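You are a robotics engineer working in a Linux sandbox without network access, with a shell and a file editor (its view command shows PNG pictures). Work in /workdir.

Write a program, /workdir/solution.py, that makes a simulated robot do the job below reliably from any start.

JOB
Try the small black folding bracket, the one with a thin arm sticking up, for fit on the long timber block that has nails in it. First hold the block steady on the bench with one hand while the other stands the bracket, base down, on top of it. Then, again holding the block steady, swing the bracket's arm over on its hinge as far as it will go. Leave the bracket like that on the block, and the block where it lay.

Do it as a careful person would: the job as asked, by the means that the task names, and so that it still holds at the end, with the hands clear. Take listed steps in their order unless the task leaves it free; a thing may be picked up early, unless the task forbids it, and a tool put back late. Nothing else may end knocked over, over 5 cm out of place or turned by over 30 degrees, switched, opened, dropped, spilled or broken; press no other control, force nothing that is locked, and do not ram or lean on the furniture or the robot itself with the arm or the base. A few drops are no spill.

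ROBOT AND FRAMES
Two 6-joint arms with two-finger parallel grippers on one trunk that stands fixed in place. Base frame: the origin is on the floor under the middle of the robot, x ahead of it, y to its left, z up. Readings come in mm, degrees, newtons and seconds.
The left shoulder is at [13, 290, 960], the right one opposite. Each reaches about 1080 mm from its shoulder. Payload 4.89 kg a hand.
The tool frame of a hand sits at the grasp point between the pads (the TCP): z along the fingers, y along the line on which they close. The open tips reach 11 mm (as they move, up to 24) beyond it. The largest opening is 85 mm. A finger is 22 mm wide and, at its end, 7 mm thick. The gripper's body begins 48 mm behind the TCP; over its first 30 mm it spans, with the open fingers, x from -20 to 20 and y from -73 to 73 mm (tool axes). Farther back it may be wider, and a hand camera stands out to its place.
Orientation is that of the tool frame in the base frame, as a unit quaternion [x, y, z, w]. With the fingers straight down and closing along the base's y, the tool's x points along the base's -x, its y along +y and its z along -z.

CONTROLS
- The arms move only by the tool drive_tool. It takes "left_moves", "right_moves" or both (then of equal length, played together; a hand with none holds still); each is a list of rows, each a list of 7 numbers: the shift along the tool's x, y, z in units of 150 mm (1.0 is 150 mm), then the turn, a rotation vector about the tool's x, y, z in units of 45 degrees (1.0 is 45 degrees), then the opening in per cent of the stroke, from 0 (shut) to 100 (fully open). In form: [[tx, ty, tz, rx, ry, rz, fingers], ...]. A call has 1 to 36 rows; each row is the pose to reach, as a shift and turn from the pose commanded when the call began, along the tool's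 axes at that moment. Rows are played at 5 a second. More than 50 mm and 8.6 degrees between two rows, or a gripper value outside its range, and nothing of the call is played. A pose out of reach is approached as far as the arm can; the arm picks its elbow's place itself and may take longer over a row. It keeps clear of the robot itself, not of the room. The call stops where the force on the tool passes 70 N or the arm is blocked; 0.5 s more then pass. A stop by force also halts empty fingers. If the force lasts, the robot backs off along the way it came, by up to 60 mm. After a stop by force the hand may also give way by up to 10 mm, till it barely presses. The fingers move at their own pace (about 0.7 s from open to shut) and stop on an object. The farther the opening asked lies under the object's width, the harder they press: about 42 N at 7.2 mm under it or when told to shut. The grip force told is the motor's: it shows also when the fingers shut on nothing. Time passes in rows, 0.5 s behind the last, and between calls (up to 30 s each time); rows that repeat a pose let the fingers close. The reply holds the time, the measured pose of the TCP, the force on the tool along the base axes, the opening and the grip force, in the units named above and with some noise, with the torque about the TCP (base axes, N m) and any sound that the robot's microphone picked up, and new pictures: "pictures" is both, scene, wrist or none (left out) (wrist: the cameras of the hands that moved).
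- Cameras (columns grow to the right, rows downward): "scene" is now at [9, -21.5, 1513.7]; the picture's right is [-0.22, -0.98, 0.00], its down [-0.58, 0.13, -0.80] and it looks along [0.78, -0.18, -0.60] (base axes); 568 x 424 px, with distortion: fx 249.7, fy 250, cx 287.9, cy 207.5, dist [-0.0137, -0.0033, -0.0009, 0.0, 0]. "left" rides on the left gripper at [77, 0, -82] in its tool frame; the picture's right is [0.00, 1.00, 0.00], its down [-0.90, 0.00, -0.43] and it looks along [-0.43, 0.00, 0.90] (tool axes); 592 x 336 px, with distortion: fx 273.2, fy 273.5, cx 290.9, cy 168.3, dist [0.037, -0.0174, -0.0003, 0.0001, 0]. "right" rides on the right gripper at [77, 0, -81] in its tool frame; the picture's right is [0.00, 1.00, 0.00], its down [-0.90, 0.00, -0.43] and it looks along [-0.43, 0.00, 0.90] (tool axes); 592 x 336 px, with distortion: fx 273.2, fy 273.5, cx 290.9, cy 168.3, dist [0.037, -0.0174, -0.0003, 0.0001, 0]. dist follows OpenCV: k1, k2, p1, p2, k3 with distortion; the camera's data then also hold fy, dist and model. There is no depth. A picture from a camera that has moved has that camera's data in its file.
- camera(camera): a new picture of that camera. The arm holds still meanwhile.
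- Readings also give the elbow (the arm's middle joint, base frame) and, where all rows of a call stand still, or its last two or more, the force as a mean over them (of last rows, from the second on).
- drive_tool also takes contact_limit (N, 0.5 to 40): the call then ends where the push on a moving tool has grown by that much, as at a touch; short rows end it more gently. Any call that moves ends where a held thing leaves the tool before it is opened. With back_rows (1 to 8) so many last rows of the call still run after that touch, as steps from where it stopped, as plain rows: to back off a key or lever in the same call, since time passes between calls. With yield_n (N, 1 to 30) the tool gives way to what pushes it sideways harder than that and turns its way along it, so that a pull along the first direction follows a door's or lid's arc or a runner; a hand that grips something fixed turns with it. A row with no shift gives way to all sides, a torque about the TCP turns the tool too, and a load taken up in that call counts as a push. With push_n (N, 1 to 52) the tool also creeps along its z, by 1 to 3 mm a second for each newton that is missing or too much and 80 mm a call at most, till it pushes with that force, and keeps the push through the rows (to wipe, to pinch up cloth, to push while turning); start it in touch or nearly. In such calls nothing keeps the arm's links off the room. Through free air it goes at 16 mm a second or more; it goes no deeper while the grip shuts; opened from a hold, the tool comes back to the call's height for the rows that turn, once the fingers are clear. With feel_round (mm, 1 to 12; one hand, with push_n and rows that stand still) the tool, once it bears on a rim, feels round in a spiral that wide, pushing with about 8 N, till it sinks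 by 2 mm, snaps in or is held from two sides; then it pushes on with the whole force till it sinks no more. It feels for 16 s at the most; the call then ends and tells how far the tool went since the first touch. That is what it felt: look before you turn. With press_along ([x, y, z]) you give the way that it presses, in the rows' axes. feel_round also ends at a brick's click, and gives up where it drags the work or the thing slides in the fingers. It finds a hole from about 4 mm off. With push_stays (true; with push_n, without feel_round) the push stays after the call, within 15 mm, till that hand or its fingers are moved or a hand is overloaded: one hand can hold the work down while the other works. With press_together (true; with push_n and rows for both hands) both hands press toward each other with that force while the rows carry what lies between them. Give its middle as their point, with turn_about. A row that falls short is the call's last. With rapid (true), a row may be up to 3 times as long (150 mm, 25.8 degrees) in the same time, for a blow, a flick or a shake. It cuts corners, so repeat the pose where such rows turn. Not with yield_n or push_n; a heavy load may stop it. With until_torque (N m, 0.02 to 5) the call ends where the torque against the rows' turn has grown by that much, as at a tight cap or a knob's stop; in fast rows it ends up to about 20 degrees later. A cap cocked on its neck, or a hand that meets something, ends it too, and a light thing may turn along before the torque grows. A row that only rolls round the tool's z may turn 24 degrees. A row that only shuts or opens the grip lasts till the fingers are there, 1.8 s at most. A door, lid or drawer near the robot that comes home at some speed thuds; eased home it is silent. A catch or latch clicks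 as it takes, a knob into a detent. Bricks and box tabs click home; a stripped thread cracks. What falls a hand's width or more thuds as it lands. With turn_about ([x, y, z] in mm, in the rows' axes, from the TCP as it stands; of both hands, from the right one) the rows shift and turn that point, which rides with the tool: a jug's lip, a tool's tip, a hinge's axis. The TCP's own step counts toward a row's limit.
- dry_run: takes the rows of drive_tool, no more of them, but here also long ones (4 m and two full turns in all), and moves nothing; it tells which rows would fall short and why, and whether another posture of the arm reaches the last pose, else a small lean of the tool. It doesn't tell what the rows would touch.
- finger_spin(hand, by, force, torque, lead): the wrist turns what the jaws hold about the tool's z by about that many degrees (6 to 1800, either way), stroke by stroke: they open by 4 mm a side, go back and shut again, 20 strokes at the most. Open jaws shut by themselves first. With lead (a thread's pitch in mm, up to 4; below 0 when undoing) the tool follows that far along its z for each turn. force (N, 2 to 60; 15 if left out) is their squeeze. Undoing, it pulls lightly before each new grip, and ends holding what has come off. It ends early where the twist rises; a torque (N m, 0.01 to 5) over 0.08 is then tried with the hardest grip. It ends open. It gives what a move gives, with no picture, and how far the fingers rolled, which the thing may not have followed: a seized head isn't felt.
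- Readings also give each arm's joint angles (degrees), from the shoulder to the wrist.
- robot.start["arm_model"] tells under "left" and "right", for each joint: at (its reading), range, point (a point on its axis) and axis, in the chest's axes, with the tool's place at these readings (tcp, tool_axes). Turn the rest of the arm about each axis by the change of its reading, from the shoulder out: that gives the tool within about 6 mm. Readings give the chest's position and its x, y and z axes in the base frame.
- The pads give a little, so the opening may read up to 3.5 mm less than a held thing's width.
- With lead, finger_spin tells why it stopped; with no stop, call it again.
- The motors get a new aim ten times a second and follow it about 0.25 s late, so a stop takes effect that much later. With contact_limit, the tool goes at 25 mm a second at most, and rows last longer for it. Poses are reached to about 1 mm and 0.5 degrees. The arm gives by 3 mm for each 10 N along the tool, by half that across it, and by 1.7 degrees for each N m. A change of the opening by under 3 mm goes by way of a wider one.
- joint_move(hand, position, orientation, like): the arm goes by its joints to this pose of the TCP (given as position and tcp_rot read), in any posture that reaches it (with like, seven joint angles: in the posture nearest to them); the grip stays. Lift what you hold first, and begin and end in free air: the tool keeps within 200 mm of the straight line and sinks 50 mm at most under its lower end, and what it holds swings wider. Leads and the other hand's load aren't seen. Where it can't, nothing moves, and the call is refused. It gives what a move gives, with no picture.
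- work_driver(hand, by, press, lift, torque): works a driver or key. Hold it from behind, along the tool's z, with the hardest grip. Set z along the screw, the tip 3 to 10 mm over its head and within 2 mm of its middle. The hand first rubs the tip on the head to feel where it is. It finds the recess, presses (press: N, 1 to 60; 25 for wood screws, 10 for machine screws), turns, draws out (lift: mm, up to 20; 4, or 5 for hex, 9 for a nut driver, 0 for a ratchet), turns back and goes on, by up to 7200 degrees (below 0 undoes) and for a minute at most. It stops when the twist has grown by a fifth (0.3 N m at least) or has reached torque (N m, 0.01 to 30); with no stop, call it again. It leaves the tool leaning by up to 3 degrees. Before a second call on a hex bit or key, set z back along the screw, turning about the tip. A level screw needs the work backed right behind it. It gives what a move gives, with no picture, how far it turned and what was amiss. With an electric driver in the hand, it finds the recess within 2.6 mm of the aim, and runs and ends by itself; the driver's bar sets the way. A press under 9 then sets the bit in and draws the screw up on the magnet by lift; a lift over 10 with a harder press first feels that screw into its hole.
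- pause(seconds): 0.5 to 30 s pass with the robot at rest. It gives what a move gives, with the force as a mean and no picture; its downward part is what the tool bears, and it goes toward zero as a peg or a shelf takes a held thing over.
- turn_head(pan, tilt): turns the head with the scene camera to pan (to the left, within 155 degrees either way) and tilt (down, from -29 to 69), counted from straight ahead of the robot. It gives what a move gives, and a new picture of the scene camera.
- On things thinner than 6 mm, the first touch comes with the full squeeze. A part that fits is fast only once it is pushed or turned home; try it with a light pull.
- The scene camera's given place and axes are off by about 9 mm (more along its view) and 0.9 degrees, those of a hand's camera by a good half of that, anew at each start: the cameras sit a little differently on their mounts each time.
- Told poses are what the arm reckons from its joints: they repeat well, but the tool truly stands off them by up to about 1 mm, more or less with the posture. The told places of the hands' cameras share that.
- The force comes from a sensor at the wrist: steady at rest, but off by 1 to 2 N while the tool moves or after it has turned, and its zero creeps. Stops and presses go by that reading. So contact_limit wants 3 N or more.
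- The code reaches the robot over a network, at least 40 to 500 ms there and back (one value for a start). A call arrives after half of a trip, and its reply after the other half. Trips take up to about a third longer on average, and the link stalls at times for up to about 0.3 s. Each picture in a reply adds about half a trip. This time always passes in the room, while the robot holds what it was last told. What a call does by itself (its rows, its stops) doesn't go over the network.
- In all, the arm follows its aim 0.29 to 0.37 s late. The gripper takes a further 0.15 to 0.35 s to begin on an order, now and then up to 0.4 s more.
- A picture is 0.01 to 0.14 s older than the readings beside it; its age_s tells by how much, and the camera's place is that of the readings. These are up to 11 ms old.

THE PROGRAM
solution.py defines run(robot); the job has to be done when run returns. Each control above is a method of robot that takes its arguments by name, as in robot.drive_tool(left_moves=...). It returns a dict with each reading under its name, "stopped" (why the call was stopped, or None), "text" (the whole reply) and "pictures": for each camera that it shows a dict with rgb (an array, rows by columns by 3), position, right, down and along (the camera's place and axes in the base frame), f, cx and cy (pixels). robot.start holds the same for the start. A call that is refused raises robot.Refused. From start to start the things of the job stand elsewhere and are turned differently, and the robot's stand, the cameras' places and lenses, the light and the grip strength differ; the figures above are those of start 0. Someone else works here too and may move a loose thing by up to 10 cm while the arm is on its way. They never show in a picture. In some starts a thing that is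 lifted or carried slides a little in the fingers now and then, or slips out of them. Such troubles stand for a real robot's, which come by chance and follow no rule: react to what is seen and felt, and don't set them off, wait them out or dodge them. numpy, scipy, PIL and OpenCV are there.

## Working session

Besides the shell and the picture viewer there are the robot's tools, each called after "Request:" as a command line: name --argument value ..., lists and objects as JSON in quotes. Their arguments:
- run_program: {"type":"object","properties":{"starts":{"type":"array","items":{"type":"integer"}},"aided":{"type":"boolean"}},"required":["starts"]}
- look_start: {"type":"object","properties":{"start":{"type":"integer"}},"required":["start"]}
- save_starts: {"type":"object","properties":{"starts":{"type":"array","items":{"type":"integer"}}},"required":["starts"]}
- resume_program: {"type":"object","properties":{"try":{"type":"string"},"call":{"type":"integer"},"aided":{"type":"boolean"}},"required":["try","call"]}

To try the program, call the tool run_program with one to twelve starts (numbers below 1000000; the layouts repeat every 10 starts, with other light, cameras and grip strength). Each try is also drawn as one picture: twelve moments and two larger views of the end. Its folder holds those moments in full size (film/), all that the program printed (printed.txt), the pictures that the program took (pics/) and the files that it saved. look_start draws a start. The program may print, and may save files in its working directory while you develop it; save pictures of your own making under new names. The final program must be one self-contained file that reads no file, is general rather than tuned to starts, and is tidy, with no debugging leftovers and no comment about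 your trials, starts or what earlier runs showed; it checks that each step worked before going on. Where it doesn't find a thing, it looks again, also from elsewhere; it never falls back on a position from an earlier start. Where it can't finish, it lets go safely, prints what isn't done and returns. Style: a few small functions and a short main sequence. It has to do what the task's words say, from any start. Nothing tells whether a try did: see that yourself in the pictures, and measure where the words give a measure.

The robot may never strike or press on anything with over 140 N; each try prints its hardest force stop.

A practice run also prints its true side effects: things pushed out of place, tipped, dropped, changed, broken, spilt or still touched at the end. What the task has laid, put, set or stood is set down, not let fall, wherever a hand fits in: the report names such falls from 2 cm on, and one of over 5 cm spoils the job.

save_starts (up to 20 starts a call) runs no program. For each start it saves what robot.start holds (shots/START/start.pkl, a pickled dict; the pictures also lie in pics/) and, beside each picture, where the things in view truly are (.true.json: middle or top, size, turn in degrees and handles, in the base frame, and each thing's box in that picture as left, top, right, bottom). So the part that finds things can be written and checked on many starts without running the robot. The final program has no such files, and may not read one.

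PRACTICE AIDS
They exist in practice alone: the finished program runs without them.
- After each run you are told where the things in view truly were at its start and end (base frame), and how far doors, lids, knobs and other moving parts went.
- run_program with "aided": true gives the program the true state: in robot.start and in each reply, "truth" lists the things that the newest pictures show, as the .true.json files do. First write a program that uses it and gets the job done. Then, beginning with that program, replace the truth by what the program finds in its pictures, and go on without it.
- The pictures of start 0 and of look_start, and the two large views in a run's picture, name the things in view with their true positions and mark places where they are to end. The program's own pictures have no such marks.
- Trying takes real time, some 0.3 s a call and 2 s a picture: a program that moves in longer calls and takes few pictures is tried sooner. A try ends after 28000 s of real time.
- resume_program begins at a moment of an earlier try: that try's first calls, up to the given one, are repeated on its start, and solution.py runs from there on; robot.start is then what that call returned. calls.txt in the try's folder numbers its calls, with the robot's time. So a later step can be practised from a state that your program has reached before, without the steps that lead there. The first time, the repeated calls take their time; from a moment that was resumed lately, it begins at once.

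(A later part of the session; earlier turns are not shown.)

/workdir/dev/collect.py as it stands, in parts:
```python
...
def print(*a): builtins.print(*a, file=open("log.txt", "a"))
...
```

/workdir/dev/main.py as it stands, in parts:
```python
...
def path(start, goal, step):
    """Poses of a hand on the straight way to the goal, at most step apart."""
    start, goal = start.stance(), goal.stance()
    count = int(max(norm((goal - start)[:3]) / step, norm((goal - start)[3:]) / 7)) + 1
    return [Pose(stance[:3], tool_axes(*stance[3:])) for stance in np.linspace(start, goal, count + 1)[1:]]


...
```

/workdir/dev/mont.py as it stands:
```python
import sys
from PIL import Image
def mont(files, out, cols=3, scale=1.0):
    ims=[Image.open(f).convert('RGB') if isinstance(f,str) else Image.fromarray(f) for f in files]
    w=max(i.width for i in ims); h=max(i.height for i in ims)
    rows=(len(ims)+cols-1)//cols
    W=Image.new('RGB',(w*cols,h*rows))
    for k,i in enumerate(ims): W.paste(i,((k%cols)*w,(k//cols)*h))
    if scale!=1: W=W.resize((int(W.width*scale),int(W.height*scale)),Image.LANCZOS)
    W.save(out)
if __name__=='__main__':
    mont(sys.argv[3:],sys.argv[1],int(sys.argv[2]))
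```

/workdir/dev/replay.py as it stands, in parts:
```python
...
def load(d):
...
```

View /workdir/m0.png

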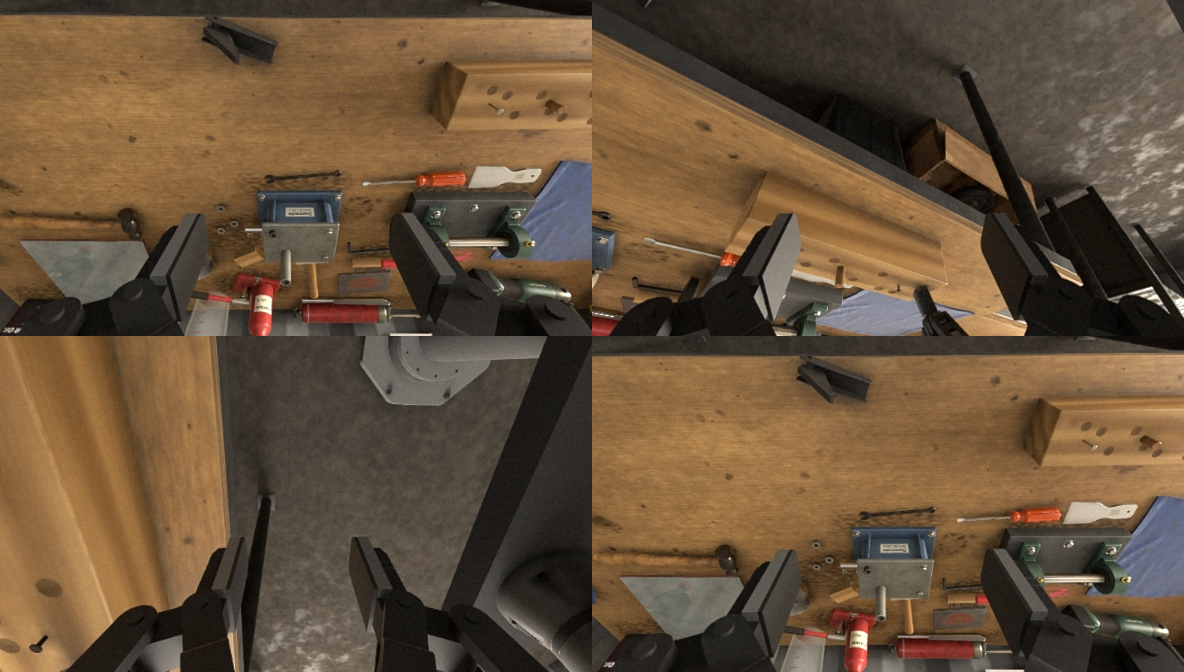

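```bash
cd /workdir; cat dev/main.py
```

```text
"""Stand the folding bracket on the timber block and fold its arm, while the other hand holds the block down.

The hand cameras find the block by the round marks on its top, and the bracket by its black outline.
Lengths are in mm, angles in degrees. A hand at a heading and a lean has its fingers pointing down, tipped
by lean towards the heading, and closing across the heading.
"""
from dataclasses import dataclass, replace
from itertools import product

import cv2
import numpy as np
from numpy.linalg import norm
from scipy.optimize import least_squares
from scipy.spatial import cKDTree
from scipy.spatial.transform import Rotation

UP = np.array([0.0, 0.0, 1.0])
BENCH = 940.0
TRIES = 4
PICKS = 20

# The block, from the middle of its top: its marks, and the clear spots between its nails and its dowel.
BLOCK_HEIGHT = 70.0
MARKS = np.array([(-104.4, 22.6, 0), (-79.0, 14.3, 0), (-53.5, -18.2, 0), (-27.2, 13.9, 0), (-2.7, -11.8, 0),
                  (23.5, -22.9, 0), (49.4, 16.7, 0), (74.6, -28.2, 0), (100.0, -27.4, 0), (125.7, 18.5, 0)])
CLEAR_SPOTS = np.array([(-56.0, 0, 0), (41.0, 0, 0)])

# The bracket, from under its base, with x the way that the arm folds: (x, z) profile and y span of each part.
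WALL = [(-36.4, 0), (51.3, 0), (54.2, 19), (-21.5, 35.4), (-54, 35.4), (-54, 16.5)]
PARTS = [([(-52, 40), (-50, 16), (-40, 9), (-22, 10), (12, 116), (5.7, 116)], (-4, 4)),
         (WALL, (-16, -14)), (WALL, (14, 16)),
         ([(-36.4, 0), (51.3, 0), (51.3, 2), (-36.4, 2)], (-16, 16)),
         ([(-43.4, 16.6), (-36.6, 16.6), (-36.6, 23.4), (-43.4, 23.4)], (-16, 16))]
PIVOT = np.array([-40.0, 0, 20])
HALF_WIDTH = 16.0
BASE_MIDDLE = np.array([7.5, 0, 0])
BASE_GRIP, ARM_GRIP, ARM_TIP = np.array([(30.0, 0, 12), (-11, 0, 80), (9, 0, 116)])
BACK_EDGE = np.array([(-26.7, 0, 73.5), (-13.4, 0, 91.0)])
FULL_FOLD = 55.0

# How far a guess of the bracket's pose may be off: along, across, up, roll, pitch, yaw, fold.
RESTING = np.array([10, 10, 0.7, 0.1, 0.1, 10, 5])
IN_HAND = np.array([8, 1.5, 8, 0.5, 5, 0.5, 5])

# The hand: its shut fingertips, and its camera in tool axes.
TIP_REACH, TIP_HALF_WIDTH = 24.0, 11.0
CAMERA, CAMERA_AXIS = np.array([77.0, 0, -81]), np.array([-0.43, 0, 0.903])

# Where to search from (place, heading, lean), and views of the block (mm left of its middle, swing, lean, distance).
LOOKOUTS = {"left": [((560, 210, 1330), 0, 10), ((560, 80, 1280), 0, 10),
                     ((560, 380, 1280), -20, 10), ((470, 200, 1250), 0, 5)],
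            "right": [((560, -210, 1330), 0, 10), ((700, -100, 1280), 60, 5), ((560, -400, 1280), 0, 10),
                      ((560, -80, 1280), 30, 10), ((450, -250, 1280), 0, 5)]}
BLOCK_VIEWS = {"left": [(40, -40, 15, 300), (110, -20, 10, 230), (127, 0, 0, 190)],
               "right": [(-40, 60, 15, 300), (-50, 35, 20, 300), (-70, 10, 25, 240)]}


class NotDone(Exception):
    pass


# ---------------------------------------------------------------- geometry

def unit(heading):
    return np.array([np.cos(np.radians(heading)), np.sin(np.radians(heading)), 0.0])


def bearing(vector):
    return np.degrees(np.arctan2(vector[1], vector[0]))


def wrap(angle, period=360):
    return (angle + period / 2) % period - period / 2


def turn(rotation_vector):
    return Rotation.from_rotvec(rotation_vector, degrees=True)


def tool_axes(heading, lean, roll=0):
    return Rotation.from_euler("ZXY", [heading, roll, 180 - lean], degrees=True)


@dataclass
class Pose:
    """Where a hand, the block or the bracket is; fold is the angle of the bracket's hinge."""

    origin: np.ndarray
    rotation: Rotation
    fold: float = 0.0

    def __mul__(self, other):
        return Pose(self.at(other.origin), self.rotation * other.rotation, other.fold)

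    def inverse(self):
        return Pose(-self.rotation.inv().apply(self.origin), self.rotation.inv())

    def at(self, points):
        return self.rotation.apply(points) + self.origin

    def on_arm(self, points):
        return self.at(turn([0, self.fold, 0]).apply(points - PIVOT) + PIVOT)

    def heading(self):
        return bearing(self.rotation.apply([1, 0, 0]))

    def upright(self):
        return self.rotation.apply(UP)[2] > 0.7

    def shifted(self, offset):
        return replace(self, origin=self.origin + offset)

    def at_height(self, height):
        return self.shifted((height - self.origin[2]) * UP)

    def stance(self):
        """For a hand: its x, y, z, heading, lean and roll."""
        heading, roll, pitch = self.rotation.as_euler("ZXY", degrees=True)
        return np.array([*self.origin, heading, wrap(180 - pitch), roll])


def aim(place, heading, lean, reach=0):
    """The pose of a hand at this heading and lean, with the place so far ahead of its grasp point."""
    axes = tool_axes(heading, lean)
    return Pose(place - axes.apply(reach * UP), axes)


def path(start, goal, step):
    """Poses of a hand on the straight way to the goal, at most step apart."""
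    start, goal = start.stance(), goal.stance()
    count = int(max(norm((goal - start)[:3]) / step, norm((goal - start)[3:]) / 7)) + 1
    return [Pose(stance[:3], tool_axes(*stance[3:])) for stance in np.linspace(start, goal, count + 1)[1:]]


# ---------------------------------------------------------------- pictures

def sample(image, pixels):
    return cv2.remap(image, pixels.astype(np.float32), None, cv2.INTER_LINEAR, borderMode=cv2.BORDER_REPLICATE)


def blur(image, sigma):
    return cv2.GaussianBlur(image, (0, 0), sigma)


def peaks(score, allowed, size, most):
    rows, cols = np.nonzero(allowed & (score == cv2.dilate(score, np.ones((size, size)))))
    best = np.argsort(-score[rows, cols])[:most]
    return rows[best], cols[best]


class View:
    """A hand camera's picture; mount is the running correction (shift, turn) of that camera's told place."""

    def __init__(self, picture, opening, mount):
        self.told, self.opening, self.mount = picture, opening, mount
        self.rgb = picture["rgb"].astype(np.float32)
        self.light = blur(2 * self.rgb.max(-1) - self.rgb.min(-1), 0.7)

    def frame(self):
        axes = np.array([self.told[name] for name in ("right", "down", "along")])
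        return self.told["position"] + self.mount[:3] @ axes, turn(self.mount[3:]).as_matrix() @ axes

    def project(self, points):
        position, axes = self.frame()
        x, y, z = np.moveaxis((points - position) @ axes.T, -1, 0)
        x, y = (np.clip(c / np.maximum(z, 1), -1.6, 1.6) for c in (x, y))
        k1, k2, p1, p2, k3 = self.told["dist"]
        r2 = x * x + y * y
        gain = 1 + r2 * (k1 + r2 * (k2 + r2 * k3))
        u = x * gain + 2 * p1 * x * y + p2 * (r2 + 2 * x * x)
        v = y * gain + 2 * p2 * x * y + p1 * (r2 + 2 * y * y)
        return np.stack([self.told["f"] * u + self.told["cx"], self.told["fy"] * v + self.told["cy"]], -1)

    def shows(self, pixels):
        """Which pixels lie in the picture and clear of the hand's own fingers."""
        u, v = np.moveaxis(pixels, -1, 0)
        height, width = self.light.shape
        beside = np.abs(u - self.told["cx"]) / self.told["f"] > (self.opening / 2 - 6) / 125
        low = (v - self.told["cy"]) / self.told["fy"] > 0.1
        return (u > 2) & (u < width - 3) & (v > 2) & (v < height - 3) & ~(beside & low)

    def plane(self, height, step):
        """A square grid of points at this height, around what the camera looks at."""
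        position, axes = self.frame()
        reach = (position[2] - height) / -axes[2, 2]
        span = np.arange(-1.2 * reach, 1.2 * reach, step)
        x, y = np.meshgrid(span, span)
        return position + reach * axes[2] + np.stack([x, y, 0 * x], -1)


# ---------------------------------------------------------------- seeing the block

def round_marks(view, height, step=1.5):
    """Places, at this height, of dark spots that are the size of the block's marks and have wood around them."""
    grid = view.plane(height, step)
    pixels = view.project(grid)
    red, green, blue = np.moveaxis(np.log(sample(view.rgb, pixels) + 10), -1, 0)
    dy, dx = np.gradient(blur((red + green - blue) / 2, 4.5 / step))
    (dyy, dxy), dxx = np.gradient(dy), np.gradient(dx, axis=1)
    roundness = (dxx + dyy) / 2 - np.hypot((dxx - dyy) / 2, dxy)
    wood = (blur(red - blue, 1) > 0.15) & (green > blue) & (red > green) & (red - green < 0.6)
    inside = ((pixels > 0) & (pixels < view.rgb.shape[1::-1])).all(-1)
    allowed = cv2.erode(np.uint8(inside & wood), np.ones((11, 11)), borderValue=0) > 0
    at = peaks(roundness, allowed & (roundness > 0.002), 7, 60)
    curvature = np.moveaxis(np.array([[dxx[at], dxy[at]], [dxy[at], dyy[at]]]), -1, 0)
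    places = grid[at]
    places[:, :2] -= step * np.linalg.solve(curvature, np.stack([dx[at], dy[at]], -1)[..., None])[..., 0]
    return places


def sight_block(view, top):
    """The block's pose by one view, the marks that were found and their pixels; None if it doesn't show."""
    places = round_marks(view, top)
    spots, marks = places[:, 0] + 1j * places[:, 1], MARKS[:, 0] + 1j * MARKS[:, 1]
    a, b = np.nonzero(np.triu(np.abs(marks[:, None] - marks) > 50))
    ratio = (spots[:, None] - spots)[..., None] / (marks[a] - marks[b])
    spot, _, pair = pairs = np.nonzero(np.abs(np.abs(ratio) - 1) < 0.06)
    if not len(spot):
        return None
    trials = spots[spot, None] + ratio[pairs][:, None] * (marks - marks[a[pair], None])
    miss, nearest = cKDTree(places[:, :2]).query(np.stack([trials.real, trials.imag], -1))
    best = np.minimum(miss, 4).sum(1).argmin()
    found = miss[best] < 3.5
    if found.sum() < 6:
        return None
    rotation = turn(np.angle(ratio[pairs][best], deg=True) * UP)
    seen = places[nearest[best, found]]
    return Pose((seen - rotation.apply(MARKS[found])).mean(0), rotation), MARKS[found], view.project(seen)


def fit_block(views, top, top_doubt):
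    """The block's pose by one camera's views, fitted along with that camera's mount; None if they disagree."""
    sightings = [(view, *sighting) for view in views if (sighting := sight_block(view, top))]
    if len(sightings) < 2:
        return None
    mount, guess = views[0].mount, sightings[-1][1]

    def misses(p):
        mount[:] = p[4:]
        pose = Pose(p[:3], turn(p[3] * UP))
        return np.concatenate([view.project(pose.at(marks)) - pixels for view, _, marks, pixels in sightings]).ravel()

    def errors(p):
        return np.concatenate([misses(p) / 0.6, [(p[2] - top) / top_doubt], p[4:] / [3.5, 3.5, 7, 0.5, 0.5, 0.5]])

    p = least_squares(errors, [*guess.origin, guess.heading(), *mount], loss="soft_l1", f_scale=1.5).x
    if np.std(misses(p)) > 1.5:
        mount[:] = 0
        return None
    return Pose(p[:3], turn(p[3] * UP))


# ---------------------------------------------------------------- seeing the bracket

def bracket_corners(pose):
    arm, *base = (np.array([(x, y, z) for x, z in profile for y in span], float) for profile, span in PARTS)
    return [pose.on_arm(arm), *map(pose.at, base)]


def outline(view, pose):
    """Points on the bracket's silhouette, as weights of its corners, with their pixels and outward normals."""
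    corners = [view.project(part) for part in bracket_corners(pose)]
    flat, first, sides = np.concatenate(corners), 0, []
    for part in corners:
        a = cv2.convexHull(part.astype(np.float32), returnPoints=False)[:, 0] + first
        b = np.roll(a, -1)
        along = flat[b] - flat[a]
        length = norm(along, axis=1) + 1e-9
        sides.append((a, b, length, along[:, ::-1] * [1, -1] / length[:, None]))
        first += len(part)
    a, b, length, normals = map(np.concatenate, zip(*sides))
    counts = (length / max(2.5, length.sum() / 300) + 0.3).astype(int)
    side = np.repeat(np.arange(len(a)), counts)
    share = ((np.arange(len(side)) - (counts.cumsum() - counts)[side] + 0.5) / counts[side])[:, None]
    weights = np.eye(len(flat))[a[side]] * (1 - share) + np.eye(len(flat))[b[side]] * share
    pixels, normals = weights @ flat, normals[side]
    keep = np.ones(len(side), bool)
    for start, _, _, outward in sides:
        for gap in (0.5, 3):
            keep &= ((pixels + gap * normals) @ outward.T > (flat[start] * outward).sum(1)).any(1)
    return weights[keep], pixels[keep], normals[keep]


def contrast(view, pixels, normals, gap):
    """From 0 to 1: how plainly it is black inside these points and light outside them."""
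    inner, outer = (sample(view.light, pixels + way * gap * normals) for way in (-1, 1))
    return np.clip((outer - inner) / (inner + 25), 0, 1) * view.shows(pixels)


def agreement(view, pose):
    """From 0 to 1: how well the picture bears out the bracket's outline at this pose."""
    _, pixels, normals = outline(view, pose)
    shown = view.shows(pixels).sum()
    return contrast(view, pixels[None], normals, 2).sum() / max(shown, 0.6 * len(pixels)) if shown else 0.0


def evidence(view, pose):
    """How much of the picture's edges this pose accounts for, less what it wrongly takes for black."""
    _, pixels, normals = outline(view, pose)
    too_light = np.clip((sample(view.light, pixels[None] - 2 * normals) - 135) / 50, 0, 1)
    return (contrast(view, pixels[None], normals, 2) - (0.25 + too_light) * view.shows(pixels)).sum()


def edges(view, pose, reach):
    """For each outline point in view, the strongest dark-to-light step within reach pixels."""
    weights, pixels, normals = outline(view, pose)
    if not len(pixels):
        return weights, pixels, normals
    steps = np.arange(-reach - 1, reach + 1.1, 0.25)
    profile = sample(view.light, pixels[:, None] + steps[:, None] * normals[:, None])
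    rise, steps = profile[:, 8:] - profile[:, :-8], steps[4:-4]
    best = (rise / (profile[:, :-8] + 150) * np.exp(-0.5 * (steps / reach) ** 2)).argmax(1)
    near = np.maximum(rise, 0) ** 2 * (np.abs(steps - steps[best, None]) < 1.6) + 1e-9
    pixels = pixels + normals * ((near @ steps) / near.sum(1))[:, None]
    good = view.shows(pixels) & (rise.max(1) > 12)
    return weights[good], pixels[good], normals[good]


def fit_bracket(views, guess, doubt):
    """Refine the bracket's pose, so that its outline lies on the edges in these views."""
    axes = turn(guess.heading() * UP)

    def moved(p):
        shift, twist = axes.apply((p * doubt)[:6].reshape(2, 3))
        return Pose(guess.origin + shift, turn(twist) * guess.rotation, guess.fold + p[6] * doubt[6])

    def errors(p, matches):
        corners = np.concatenate(bracket_corners(moved(p)))
        misses = np.concatenate([((weights @ view.project(corners) - pixels) * normals).sum(1)
                                 for view, (weights, pixels, normals) in zip(views, matches)])
        return np.concatenate([0.5 * np.sign(misses) * np.sqrt(np.log1p(misses ** 2 / 0.5)), p])

    p = np.zeros(7)
    for reach in (10, 7, 4, 2.5):
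        p = least_squares(errors, p, args=([edges(view, moved(p), reach) for view in views],), max_nfev=8).x
    return moved(p)
< truncated lines 338-404 >
....opening] for step in steps]
        return {f"{self.side}_moves": np.array(rows).tolist()}

    def reaches(self, *poses):
        """Whether the arm reaches these poses with a little to spare."""
        farther = [pose.shifted(15 * unit(bearing(pose.origin - self.shoulder))) for pose in poses]
        return "fall short" not in self.robot.dry_run(**self.rows(farther))["text"]

    def follow(self, poses, **options):
        """Drive through the poses; returns why it was stopped, if it was."""
        self.readings.update(self.robot.drive_tool(**self.rows(poses), **options))
        return self.readings["stopped"]

    def move(self, goal, step=40, **options):
        """Drive straight to a pose, in rows of at most step; returns why it was stopped, if it was."""
        for _ in range(TRIES):
            poses = path(self.tool(), goal, step)
            stopped = self.follow(poses[:24], **options)
            if stopped or len(poses) <= 24:
                break
        return stopped

    def shift(self, offset, **options):
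        return self.move(self.tool().shifted(offset), **options)

    def grip(self, opening):
        self.opening = opening
        self.follow([self.tool()] * 4)

    def view(self):
        picture = self.robot.camera(camera=self.side)["pictures"][self.side]
        return View(picture, self.read("gripper_width"), self.mount)

    def look_from(self, pose):
        self.opening = 100
        self.move(pose)
        return self.view()

    def look_at(self, place, heading, lean, distance):
        axes = tool_axes(heading, lean)
        return self.look_from(Pose(place - axes.apply(CAMERA + distance * CAMERA_AXIS), axes))


# ---------------------------------------------------------------- holding the block

def facing(block):
    """The heading that looks squarely at the block's long side from the robot."""
    return wrap(block.heading() - 90, 180)


def find_block(hand):
    for lookout in LOOKOUTS[hand.side]:
        if sighting := sight_block(hand.look_from(aim(*lookout)), BENCH + BLOCK_HEIGHT):
            return sighting[0]
    return None


def measure_block(hand, block, top, top_doubt):
    """Look at the block from several sides; this also corrects the mount of the hand's camera."""
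    ahead = facing(block)
    views = [hand.look_at(block.origin + left * unit(ahead + 90), ahead + swing, lean, distance)
             for left, swing, lean, distance in BLOCK_VIEWS[hand.side]]
    return fit_block(views, top, top_doubt)


def press_pose(block):
    """The shut fingertips on the block's left end, in front of the nails, leaning away from the other hand."""
    heading, lean = facing(block) - 60, 20
    place = block.origin + turn(facing(block) * UP).apply([-20, 127, 0])
    return aim(place - tool_axes(heading, lean).apply([TIP_HALF_WIDTH, 0, 0]), heading, lean, TIP_REACH)


def press(hand):
    """Press straight down with a push that stays; tells whether the hand then bears on something."""
    down = hand.tool().rotation.inv().apply(-UP).tolist()
    hand.follow([hand.tool()] * 10, push_n=15, press_along=down, push_stays=True)
    return hand.read("ft_force")[2] > 8


def press_on_block(hand, block):
    """Bring the shut fingertips down on the block and press; returns the height of its top, or None."""
    hand.opening = 0
    hand.move(press_pose(block).shifted(60 * UP))
    touched = hand.shift(-70 * UP, step=4, contact_limit=5)
    higher = (hand.tool().origin - press_pose(block).origin)[2]
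    return block.origin[2] + higher if touched and abs(higher) < 7 and press(hand) else None


def hold_block(left, right):
    """Hold the block down with the left hand; returns the block's pose as the right hand sees it."""
    for _ in range(TRIES):
        right.move(aim(*LOOKOUTS["right"][0]))
        block = find_block(left)
        block = block and measure_block(left, block, BENCH + BLOCK_HEIGHT, 4)
        top = block and press_on_block(left, block)
        block = top and measure_block(right, block, top, 0.7)
        if block and norm(left.tool().origin - press_pose(block).origin) < 15:
            return block
        print("The block is not where it was expected; looking again.")
        withdraw(left, right)
    raise NotDone("the block could not be found and held, so the bracket is neither on it nor folded")


def keep_holding(left):
    if left.read("ft_force")[2] < 8 and not press(left):
        raise NotDone("the hold on the block was lost before the bracket was on it and folded")


# ---------------------------------------------------------------- finding and gripping the bracket

def close_view(hand, bracket):
    middle = bracket.at(30 * UP)
    return hand.look_at(middle, hand.nearest_heading(middle, bracket.heading() + 45, 90), 20, 300)


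def find_bracket(hand, block, expected=None):
    """Look where the bracket is expected, else search the bench and the block; returns its pose and a close view."""
    if expected:
        view = close_view(hand, expected)
        bracket = fit_bracket([view], expected, RESTING)
        if agreement(view, bracket) > 0.6:
            return bracket, view
    for lookout in LOOKOUTS[hand.side]:
        if guess := sight_bracket(hand.look_from(aim(*lookout)), block, hand.shoulder, 1000):
            view = close_view(hand, guess)
            if bracket := sight_bracket(view, block, guess.origin, 150):
                return bracket, view
    raise NotDone("the bracket is not to be seen, so it is neither on the block nor folded")


def let_go(hand):
    hand.grip(60)
    hand.shift(hand.tool().rotation.apply(-75 * UP))


def pick(hand, bracket, side_view, grasp):
    """Take the bracket with this grasp, looking on the way that it is still there; tells whether it is held."""
    least = 0.42 if bracket.upright() else 0.15
    hand.opening = 60
    hand.move(grasp.shifted(grasp.rotation.apply(-75 * UP)))
    view = hand.view()
    closer = fit_bracket([side_view, view], bracket, RESTING)
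    if agreement(view, closer) > least:
        blocked = hand.move(closer * bracket.inverse() * grasp, step=10, contact_limit=6)
        if not blocked and agreement(hand.view(), closer) > least:
            hand.grip(0)
            hand.held = hand.tool().inverse() * closer
    if not hand.holds():
        print("The bracket was not gripped; looking again.")
        let_go(hand)
    return hand.holds()


def set_down(hand):
    """Lower what the hand holds until it bears, and let go."""
    if hand.holds():
        hand.shift(-260 * UP, step=4, contact_limit=5)
    let_go(hand)


# ---------------------------------------------------------------- righting a fallen bracket

def arm_heading(bracket):
    return bearing(bracket.on_arm(ARM_TIP) - bracket.on_arm(ARM_GRIP))


def fetch(hand, bracket, view, goal, lift):
    """Take the lying bracket by its base and lay it at the goal."""
    heading = hand.nearest_heading(bracket.origin, bracket.heading(), 180)
    grasps = (aim(bracket.at(BASE_GRIP), heading, lean, 13) for lean in (0, 20, 40))
    grasp = next(filter(hand.reaches, grasps), None)
    if not grasp:
        raise NotDone("the bracket lies out of reach, so it is neither on the block nor folded")
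    hand.move(grasp.shifted(150 * UP))
    if pick(hand, bracket, view, grasp):
        for pose in (bracket, goal):
            if hand.holds():
                hand.move(pose.at_height(goal.origin[2] + lift) * hand.held.inverse(), step=25)
        set_down(hand)


def tip_up(hand, bracket, view):
    """Take the lying bracket by its arm and turn it upright, about the edge of its base that is on the bench."""
    if pick(hand, bracket, view, aim(bracket.on_arm(ARM_GRIP), arm_heading(bracket), -45, 16)):
        start = hand.tool()
        bracket = start * hand.held
        edge, axis = bracket.origin - HALF_WIDTH * UP, np.cross(bracket.rotation.apply(UP), UP)
        hand.follow([Pose(edge, turn(angle * axis)) * start.shifted(-edge) for angle in range(5, 91, 5)],
                    contact_limit=15)
        let_go(hand)


def right_bracket(hand, bracket, view, block):
    """Tip the bracket up if there is room for the hand to swing; else lay it where there is, right of the block."""
    print("The bracket lies on its side.")
    room, swing = block.origin - [0, 400, BLOCK_HEIGHT - HALF_WIDTH], wrap(-80 - arm_heading(bracket))
    if norm(bracket.origin - room) < 60 and abs(swing) < 30:
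        tip_up(hand, bracket, view)
    else:
        beside_block = bracket.origin[1] < block.origin[1] - 240
        fetch(hand, bracket, view, Pose(room, turn(swing * UP) * bracket.rotation), 25 if beside_block else 130)


# ---------------------------------------------------------------- standing the bracket on the block

def place_on_block(hand, block, bracket):
    """The pose for the bracket: across the nearer clear spot at 45 degrees, where all of its base bears."""
    spot = min(block.at(CLEAR_SPOTS), key=lambda place: place[1])
    swing = facing(block) + 45 - hand.nearest_heading(bracket.origin, bracket.heading(), 180)
    rotation = turn((bracket.heading() + swing) * UP)
    return Pose(spot - rotation.apply(BASE_MIDDLE), rotation)


def carrying_grasp(hand, bracket, place):
    """The grasp on the arm's faces that has the least lean with which the hand also reaches the place."""
    grip = bracket.on_arm(ARM_GRIP)
    grip[2] = max(grip[2], bracket.origin[2] + 57)
    for lean in range(25, 56, 10):
        grasp = aim(grip, hand.nearest_heading(bracket.origin, bracket.heading(), 180), lean, 5)
        lifted = [pose.at_height(place.origin[2] + 60) * bracket.inverse() * grasp for pose in (bracket, place)]
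        if hand.reaches(grasp, *lifted):
            break
    return grasp


def bring(hand, pose, step, **options):
    """Bring the held bracket to a pose, making up for slides in the fingers; tells whether it was stopped."""
    for _ in range(3):
        stopped = hand.move(pose * hand.held.inverse(), step, **options)
        if not hand.holds():
            return True
        expected, view = hand.tool() * hand.held, hand.view()
        fits = [fit_bracket([view], expected.shifted(-slide * UP), IN_HAND) for slide in range(0, 49, 12)]
        seen = max(fits, key=lambda fit: agreement(view, fit))
        hand.held = hand.tool().inverse() * seen
        if stopped or norm(seen.origin - pose.origin) < 5:
            break
    return bool(stopped)


def carry(hand, place):
    """Carry the bracket over its place, lower it until it bears, and let go; tells whether it was so set down."""
    top = place.origin[2]
    for pose in (hand.tool() * hand.held, place):
        if hand.holds():
            bring(hand, pose.at_height(top + 60), 25)
    for height, step in [(12, 5)] + [(-15, 2)] * TRIES:
        touched = hand.holds() and bring(hand, place.at_height(top + height), step, contact_limit=5)
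        if touched and (hand.tool() * hand.held).origin[2] < top + 7:
            break
    kept = hand.holds()
    if not kept:
        print("The bracket slipped out of the fingers.")
    let_go(hand)
    return kept


def stands_on_block(bracket, block):
    along, across, height = block.inverse().at(bracket.at(BASE_MIDDLE))
    return bracket.upright() and abs(along) < 110 and abs(across) < 18 and abs(height) < 4


def stand_bracket(left, right, block):
    """Stand the bracket on the block, taking it up again after any mishap; returns its pose there."""
    placed = None
    for _ in range(PICKS):
        bracket, view = find_bracket(right, block, placed)
        if placed and stands_on_block(bracket, block):
            return bracket
        keep_holding(left)
        placed = None
        if bracket.upright():
            place = place_on_block(right, block, bracket)
            if pick(right, bracket, view, carrying_grasp(right, bracket, place)) and carry(right, place):
                placed = replace(place, fold=right.held.fold)
        else:
            right_bracket(right, bracket, view, block)
    raise NotDone("the bracket does not stand on the block and is not folded")


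# ---------------------------------------------------------------- folding the arm

def push_pose(bracket, heading, lean, fold):
    """The pose in which the lower edge of the shut fingertips meets the arm's back at this fold."""
    low, high = replace(bracket, fold=fold).on_arm(BACK_EDGE)
    across = tool_axes(heading, lean).apply([1, 0, 0])
    across *= np.sign(across @ (high - low))
    back = np.cross(high - low, bracket.rotation.apply([0, 1, 0]))
    tip = high - TIP_HALF_WIDTH * across if across @ back < 0 else low + TIP_HALF_WIDTH * across
    return aim(tip, heading, lean, TIP_REACH)


def push_arm_over(hand, bracket):
    """Push the arm round its hinge with the shut fingertips; tells whether its stop was felt at the end of the arc."""
    heading = hand.nearest_heading(bracket.origin, bracket.heading(), 180)
    for lean in range(25, 56, 10):
        start, *arc = (push_pose(bracket, heading, lean, fold) for fold in np.linspace(-8, FULL_FOLD - 3, 21))
        above = start.shifted(50 * UP - 10 * unit(bracket.heading()))
        if hand.reaches(above, start, arc[-1]):
            break
    hand.opening = 0
    hand.move(above)
    hand.move(start, step=20)
    felt = hand.follow(arc + [arc[-1].shifted(-down * UP) for down in np.arange(1.5, 13, 1.5)], contact_limit=8)
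    short = hand.tool().origin - push_pose(bracket, heading, lean, FULL_FOLD).origin
    hand.shift(80 * UP)
    return bool(felt) and norm(short) < 8


def fold_arm(left, right, bracket, block):
    """Fold the arm to its stop; tells whether the bracket is then seen so on the block."""
    for _ in range(TRIES):
        keep_holding(left)
        felt = push_arm_over(right, bracket)
        bracket, _ = find_bracket(right, block, replace(bracket, fold=FULL_FOLD if felt else bracket.fold))
        if not stands_on_block(bracket, block):
            break
        if felt and bracket.fold > FULL_FOLD - 5:
            return True
        print("The arm is not at its stop yet; pushing again.")
    return False


def withdraw(left, right):
    """Set down whatever is still held, and take both hands clear, the one that holds the block last."""
    if right.holds():
        set_down(right)
    right.shift(max(0, BENCH + 240 - right.tool().origin[2]) * UP)
    right.move(aim(*LOOKOUTS["right"][0]))
    left.shift(max(0, BENCH + 240 - left.tool().origin[2]) * UP)


def run(robot):
    readings = dict(robot.start)
    left, right = Hand(robot, "left", readings), Hand(robot, "right", readings)
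    try:
        block = hold_block(left, right)
        for _ in range(2):
            bracket = stand_bracket(left, right, block)
            if fold_arm(left, right, bracket, block):
                break
        else:
            raise NotDone("the bracket is not seen on the block with its arm folded all the way")
    except (NotDone, robot.Refused) as reason:
        print("Not done:", reason)
    withdraw(left, right)
```

```bash
cd /workdir; ls dev runs | head -200; cat dev/replay.py; cat dev/score.py; cat dev/cands.py; cat dev/recorder.py
```

```text
dev:
build.sh
cands.py
collect.py
data.py
evalsight.py
grid.py
grid2.py
insp.py
kin.py
leaner.py
lib.py
main.py
main_v1.py
mont.py
moved.py
recorder.py
replay.py
score.py
sheet.py
show.py
slips.py
story.py
sum1.py
t1.py
t2.py
t3.py
t4.py
t5.py
t6.py
t7.py
t8.py
t9.py
tipper.py
vision.py

runs:
002_start0
003_start0
004_start0
005_start1
005_start4
005_start8
006_start0
006_start11
006_start14
006_start15
006_start17
006_start18
006_start2
006_start3
006_start5
006_start6
006_start7
006_start9
007_start5
008_start0
008_start15
009_start100
009_start101
009_start102
009_start103
009_start104
009_start105
009_start106
009_start107
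009_start108
009_start109
009_start110
009_start111
010_start104
010_start106
010_start111
011_start104
012_start102
012_start104
012_start106
012_start108
012_start111
012_start112
012_start113
012_start114
012_start115
012_start116
012_start117
012_start118
013_start114
014_start106
014_start114
015_start0
015_start113
015_start115
016_start0
016_start115
017_start112
017_start113
017_start115
018_start111
018_start115
018_start117
018_start118
019_start112
019_start114
020_start106
020_start117
021_start200
021_start201
021_start202
021_start203
021_start204
021_start205
021_start206
021_start207
021_start208
021_start209
"""offline helpers: views + truth from recorded runs"""
import sys,pickle,numpy as np,cv2
sys.path.insert(0,'/workdir/dev')
from main import *
from mont import mont
def load(d):
    log=pickle.load(open('/workdir/runs/'+d+'/log.pkl','rb')); R=dict(log[0][2]); T={}; out={}; mount=np.zeros(6); cal=[]
    for i,(n,o,r,w) in enumerate(log):
        if n=='drive_tool': R.update(r)
        if n=='camera':
            T={**T,**{t['name']:t for t in r.get('truth',[])}}
            if o['camera']=='right':
                v=View(r['pictures']['right'],R['right_gripper_width'],mount); v.where=w; v.truth=T
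                v.tool=Pose(np.array(R['right_position']),Rotation.from_quat(R['right_tcp_rot'])); out[i]=v
                if 'measure_block' in w: cal.append(v); top=1010.0
    block=fit_block(cal[-3:],top,0.7)
    return out,block
def true_br(v):
    t=v.truth['folding bracket']; return Pose(np.array(t['centre'])-18*UP,turn(t['yaw']*UP),v.truth['bracket arm']['now'])
def err(T,p): return np.round([*T.inverse().at(p.origin),wrap(p.heading()-T.heading()),p.fold-T.fold],1)
def draw(v,pose,crop=130,sc=1):
    im=cv2.resize(v.rgb.astype(np.uint8),None,fx=sc,fy=sc,interpolation=cv2.INTER_CUBIC)
    _,px,_=outline(v,pose)
    for q,ok in zip(px,v.shows(px)): cv2.circle(im,tuple(np.round((q+0.5)*sc-0.5).astype(int)),1,(0,255,0) if ok else (255,0,0),-1)
    c=np.clip(px.mean(0),crop,np.array(v.light.shape[::-1])-crop).astype(int)*sc
    return im[c[1]-crop*sc:c[1]+crop*sc,c[0]-crop*sc:c[0]+crop*sc]
import sys; sys.path.insert(0,'/workdir/dev')
from replay import *
D=sum((pickle.load(open(f,'rb')) for f in sys.argv[1:]),[])
def feats(v,p):
    _,px,n=outline(v,p)
    if not len(px): return None
    sh=v.shows(px); inner,outer=(sample(v.light,px[None]+w*2*n)[0] for w in(-1,1))
    mm=2.5*norm(p.origin-v.told['position'])/v.told['f']
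    return inner[sh],outer[sh],mm,len(px)
def right(v,p):
    t=v.truth['folding bracket']
    return norm(p.at(18*UP)-t['centre'])<10 and abs(wrap(p.heading()-t['yaw']))<7 and abs(p.fold-v.truth['bracket arm']['now'])<8 and p.upright()==(t['tilt']<20)
def sc(f,kind):
    i,o,mm,n=f; c=np.clip((o-i)/(i+25),0,1)
    if not len(c): return -9
    if kind=='A': return c.sum()/max(len(c),0.6*n)
    if kind=='P': return c.sum()**2/max(len(c),0.6*n)*mm
    if kind=='Q': return c.sum()/max(len(c),0.6*n)*np.sqrt(n*mm)*10
    a,b,th=kind; clash=np.clip((i-th)/50,0,1)
    return (c-a-b*clash).sum()*mm
K=['P','Q',(0.2,0,0),(0.25,1,135),(0.25,0.5,120)]
print(K)
for d,i,v,C in D:
    F=[(feats(v,p),right(v,p),p) for p in C]; F=[f for f in F if f[0]]; t=v.truth['folding bracket']; o=[]
    for k in K:
        T=max([sc(f,k) for f,r,p in F if r],default=np.nan)
        W=max([sc(f,k) for f,r,p in F if not r and norm(p.origin[:2]-t['centre'][:2])<70],default=np.nan)
        X=max([sc(f,k) for f,r,p in F if norm(p.origin[:2]-t['centre'][:2])>=70],default=np.nan)
        m=100 if k=='A' else 1; o.append(f"{T*m:4.0f}{W*m:4.0f}{X*m:4.0f}{'!' if not T>np.nanmax([W,X]) else ' '}")
    print(d[2:3]+d[9:].ljust(4),str(i).ljust(3),'L' if t['tilt']>20 else 'S','|'.join(o))

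for d,i,v,C in D:
    if d.endswith('117') and i==20 or d=='015_start115' and i in(34,42):
        C=sorted([p for p in C if feats(v,p)],key=lambda p:-sc(feats(v,p),(0.25,1,135))); globals().setdefault('ims',[]).extend(draw(v,p,80,2) for p in C[:1]+[p for p in C if not right(v,p)][:1])
mont(ims,'/workdir/m0.png',6,0.75)
import sys,time; sys.path.insert(0,'/workdir/dev')
from replay import *
import main
from multiprocessing import Pool
def one(a):
    d,i=a; V,block=load(d); v=V[i]; t=v.truth['folding bracket']; top=block.origin[2]; C=[]
    near,rad=(np.array([13,-290,960.]),1000) if 'inspect' not in v.where else (np.array(t['centre'])+[40,40,0],200)
    def keep(view,guesses,doubt):
        C.extend(fit_bracket([view],g,doubt) for g in guesses[:4])
    main.best_fit=keep
    for fold,roll,su in product((0,15,30,50),(0,90,-90),((top-70,near,rad),(top,block.origin,160))):
        main.search_bracket(v,resting(roll,fold),*su)
    return d,i,v,C
if __name__=='__main__':
    jobs=[(a.split(':')[0],int(i)) for a in sys.argv[2:] for i in a.split(':')[1].split(',')]
    with Pool(2) as p: pickle.dump(p.map(one,jobs,1),open(sys.argv[1],'wb'))


# ---- development only: record all calls
_run = run


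class _Recorder:
    def __init__(self, robot):
        self._robot, self.log = robot, [("start", {}, dict(robot.start), "")]

    def __getattr__(self, name):
        thing = getattr(self._robot, name)
        if name in ("start", "Refused"):
            return thing

        def call(**options):
            import traceback
            where = ">".join(f.name for f in traceback.extract_stack()[:-1] if f.filename == run.__code__.co_filename)
            reply = thing(**options)
            self.log.append((name, options, dict(reply), where))
            return reply
        return call


def run(robot):
    import pickle
    recorder = _Recorder(robot)
    try:
        _run(recorder)
    finally:
        pickle.dump(recorder.log, open("log.pkl", "wb"))
```

```bash
cd /workdir; sed -n 335,408p dev/main.py; cat dev/insp.py; cat dev/mont.py; cat dev/story.py; cat dev/build.sh
```

```text
        p = least_squares(errors, p, args=([edges(view, moved(p), reach) for view in views],), max_nfev=8).x
    return moved(p)


def resting(roll, fold):
    """The bracket on its base (roll 0) or on a side (roll 90 either way), with its bulk over the origin."""
    return Pose(np.array([0, roll / 3, HALF_WIDTH * bool(roll)]), turn([roll, 0, 0]), fold)


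def search_bracket(view, shape, height, near, radius, step=4):
    """The poses in which this resting shape best explains dark blobs at this height, within radius of a place."""
    grid = view.plane(height + 18, step)
    pixels = view.project(grid)
    light = np.log(sample(view.light, pixels) + 10)
    allowed = view.shows(pixels) & (norm((grid - near)[..., :2], axis=-1) < radius)
    shifts = np.mgrid[-40:41:step, -40:41:step, 0:1].reshape(3, -1).T
    trials = []
    for seed in grid[peaks(blur(light, 40 / step) - blur(light, 10 / step), allowed, 13, 8)] - 18 * UP:
        moves = view.project(seed + 30 * UP + shifts) - view.project(seed + 30 * UP)
        gap = max(2, step * view.told["f"] / norm(seed - view.told["position"]))
        for pose in (Pose(seed, turn(heading * UP)) * shape for heading in range(0, 360, 10)):
            _, pixels, normals = outline(view, pose)
            if len(pixels):
                score = contrast(view, pixels + moves[:, None], normals, gap).mean(1)
                trials.append((score.max(), pose.shifted(shifts[score.argmax()])))
    trials.sort(key=lambda trial: -trial[0])
    return [fit_bracket([view], pose, RESTING) for _, pose in trials[:4]]


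def sight_bracket(view, block, near, radius):
    """The bracket's pose, on the bench or on the block, within radius of a place; None if it doesn't show."""
    fits, top = [], block.origin[2]
    surfaces = (top - BLOCK_HEIGHT, near, radius), (top, block.origin, 160)
    for fold, roll, surface in product((0, 15, 30, 50), (0, 90, -90), surfaces):
        fits += [(agreement(view, pose), pose) for pose in search_bracket(view, resting(roll, fold), *surface)]
        if any(score > 0.9 for score, _ in fits):
            break
    fits = [pose for score, pose in sorted(fits, key=lambda fit: -fit[0]) if score > 0.65]
    rivals = [pose for pose in fits if norm(view.project(pose.origin) - view.project(fits[0].origin)) < 40]
    return max(rivals, key=lambda pose: evidence(view, pose), default=None)


# ---------------------------------------------------------------- moving

class Hand:
    """One arm with its gripper and camera; readings is shared by both hands and kept up to date."""

    def __init__(self, robot, side, readings):
        self.robot, self.side, self.readings = robot, side, readings
        self.shoulder = np.array([13, 290 if side == "left" else -290, 960])
        self.opening, self.mount, self.held = 100, np.zeros(6), None

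    def read(self, name):
        return np.array(self.readings[f"{self.side}_{name}"])

    def tool(self):
        return Pose(self.read("position"), Rotation.from_quat(self.read("tcp_rot")))

    def holds(self):
        return self.opening == 0 and self.read("gripper_width") > 4

    def nearest_heading(self, place, heading, period):
        """Of the headings that differ from this one by periods, the one in which the arm best reaches a place."""
        outward = bearing(place - self.shoulder)
        return outward + wrap(heading - outward, period)

    def rows(self, poses):
        steps = [self.tool().inverse() * pose for pose in poses]
        rows = [[*step.origin / 150, *step.rotation.as_rotvec(degrees=True) / 45, self.opening] for step in steps]
        return {f"{self.side}_moves": np.array(rows).tolist()}

    def reaches(self, *poses):
        """Whether the arm reaches these poses with a little to spare."""
        farther = [pose.shifted(15 * unit(bearing(pose.origin - self.shoulder))) for pose in poses]
import sys; sys.path.insert(0,'/workdir/dev')
from replay import *
ims=[]
for d in sys.argv[1:]:
    V,b=load(d); o=[]
    for i,v in V.items():
        if 'inspect' in v.where or 'find_bracket' in v.where:
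            if 'folding bracket' not in v.truth or v.truth['folding bracket']['tilt']>5: continue
            T=true_br(v); p=fit_bracket([v],T,RESTING); o.append(f"{i}:{agreement(v,p):.2f}{err(T,p).tolist()}".replace(' ','')); ims.append(draw(v,p,90,2))
    print(d,*o)
mont(ims,'/workdir/m0.png',4)
import sys
from PIL import Image
def mont(files, out, cols=3, scale=1.0):
    ims=[Image.open(f).convert('RGB') if isinstance(f,str) else Image.fromarray(f) for f in files]
    w=max(i.width for i in ims); h=max(i.height for i in ims)
    rows=(len(ims)+cols-1)//cols
    W=Image.new('RGB',(w*cols,h*rows))
    for k,i in enumerate(ims): W.paste(i,((k%cols)*w,(k//cols)*h))
    if scale!=1: W=W.resize((int(W.width*scale),int(W.height*scale)),Image.LANCZOS)
    W.save(out)
if __name__=='__main__':
    mont(sys.argv[3:],sys.argv[1],int(sys.argv[2]))
import pickle,sys,glob,numpy as np
for d in sorted(sum((glob.glob('/workdir/runs/'+p) for p in sys.argv[1:]),[])):
    log=pickle.load(open(d+'/log.pkl','rb')); o=[]; last=None
    for i,(n,opt,r,w) in enumerate(log):
        f=[x for x in w.split('>') if x in('fetch','tip_up','pick','carry','bring','set_down','close_view','find_bracket','push_arm_over','hold_block','withdraw')]
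        tag='/'.join(x.replace('_bracket','') for x in f)
        if n=='camera' and 'hold_block' not in w:
            T={t['name']:t for t in r.get('truth',[])}; t=T.get('folding bracket')
            now=t and f"{[round(v) for v in t['centre']]}y{t['yaw']:.0f} t{t['tilt']} f{T.get('bracket arm',{}).get('now')}".replace(', ',',')
            if now!=last and 'bring' not in w: o.append(f"{i} {tag} {now}")
            last=now
        if n=='drive_tool' and 'hold_block' not in w:
            s=r['stopped'] or ''
            if s and 'set_down' not in w and 'bring' not in w and 'push_arm' not in w or 'left the' in s or 'blocked' in s: o.append(f"{i} {tag} STOP {s[15:70]}")
            if 'short' in r['text']: o.append(f"{i} {tag} SHORT")
            if w.endswith('pick>grip>follow'): o.append(f"{i} grip {r['right_gripper_width']}")
    print(d.split('/')[-1],' | '.join(o))
# usage: build.sh [harness [seed]]
cd /workdir; cat dev/main.py > solution.py
if [ -n "$1" ]; then echo "SEED = ${2:-0}" >> solution.py; cat dev/$1.py >> solution.py; fi
cat dev/recorder.py >> solution.py
```

```bash
cd /workdir; cat > /tmp/v.py <<'E'
import sys; sys.path.insert(0,'/workdir/dev')
from replay import *
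V,b=load('021_start205'); ims=[]
for i in (20,22,30,32,34,36):
    v=V[i]; print(i,v.where, np.round(v.told['position']))
    ims.append(v.rgb.astype(np.uint8))
mont(ims,'/workdir/m0.png',2)
E
python3 /tmp/v.py
```

```text
20 run>run>stand_bracket>find_bracket>look_from>view [ 473. -212. 1397.]
22 run>run>stand_bracket>find_bracket>close_view>look_at>look_from>view [ 313.   16. 1167.]
30 run>run>stand_bracket>find_bracket>look_from>view [ 469. -209. 1399.]
32 run>run>stand_bracket>find_bracket>look_from>view [ 659. -173. 1354.]
34 run>run>stand_bracket>find_bracket>look_from>view [ 469. -401. 1347.]
36 run>run>stand_bracket>find_bracket>close_view>look_at>look_from>view [ 342. -409. 1168.]
```

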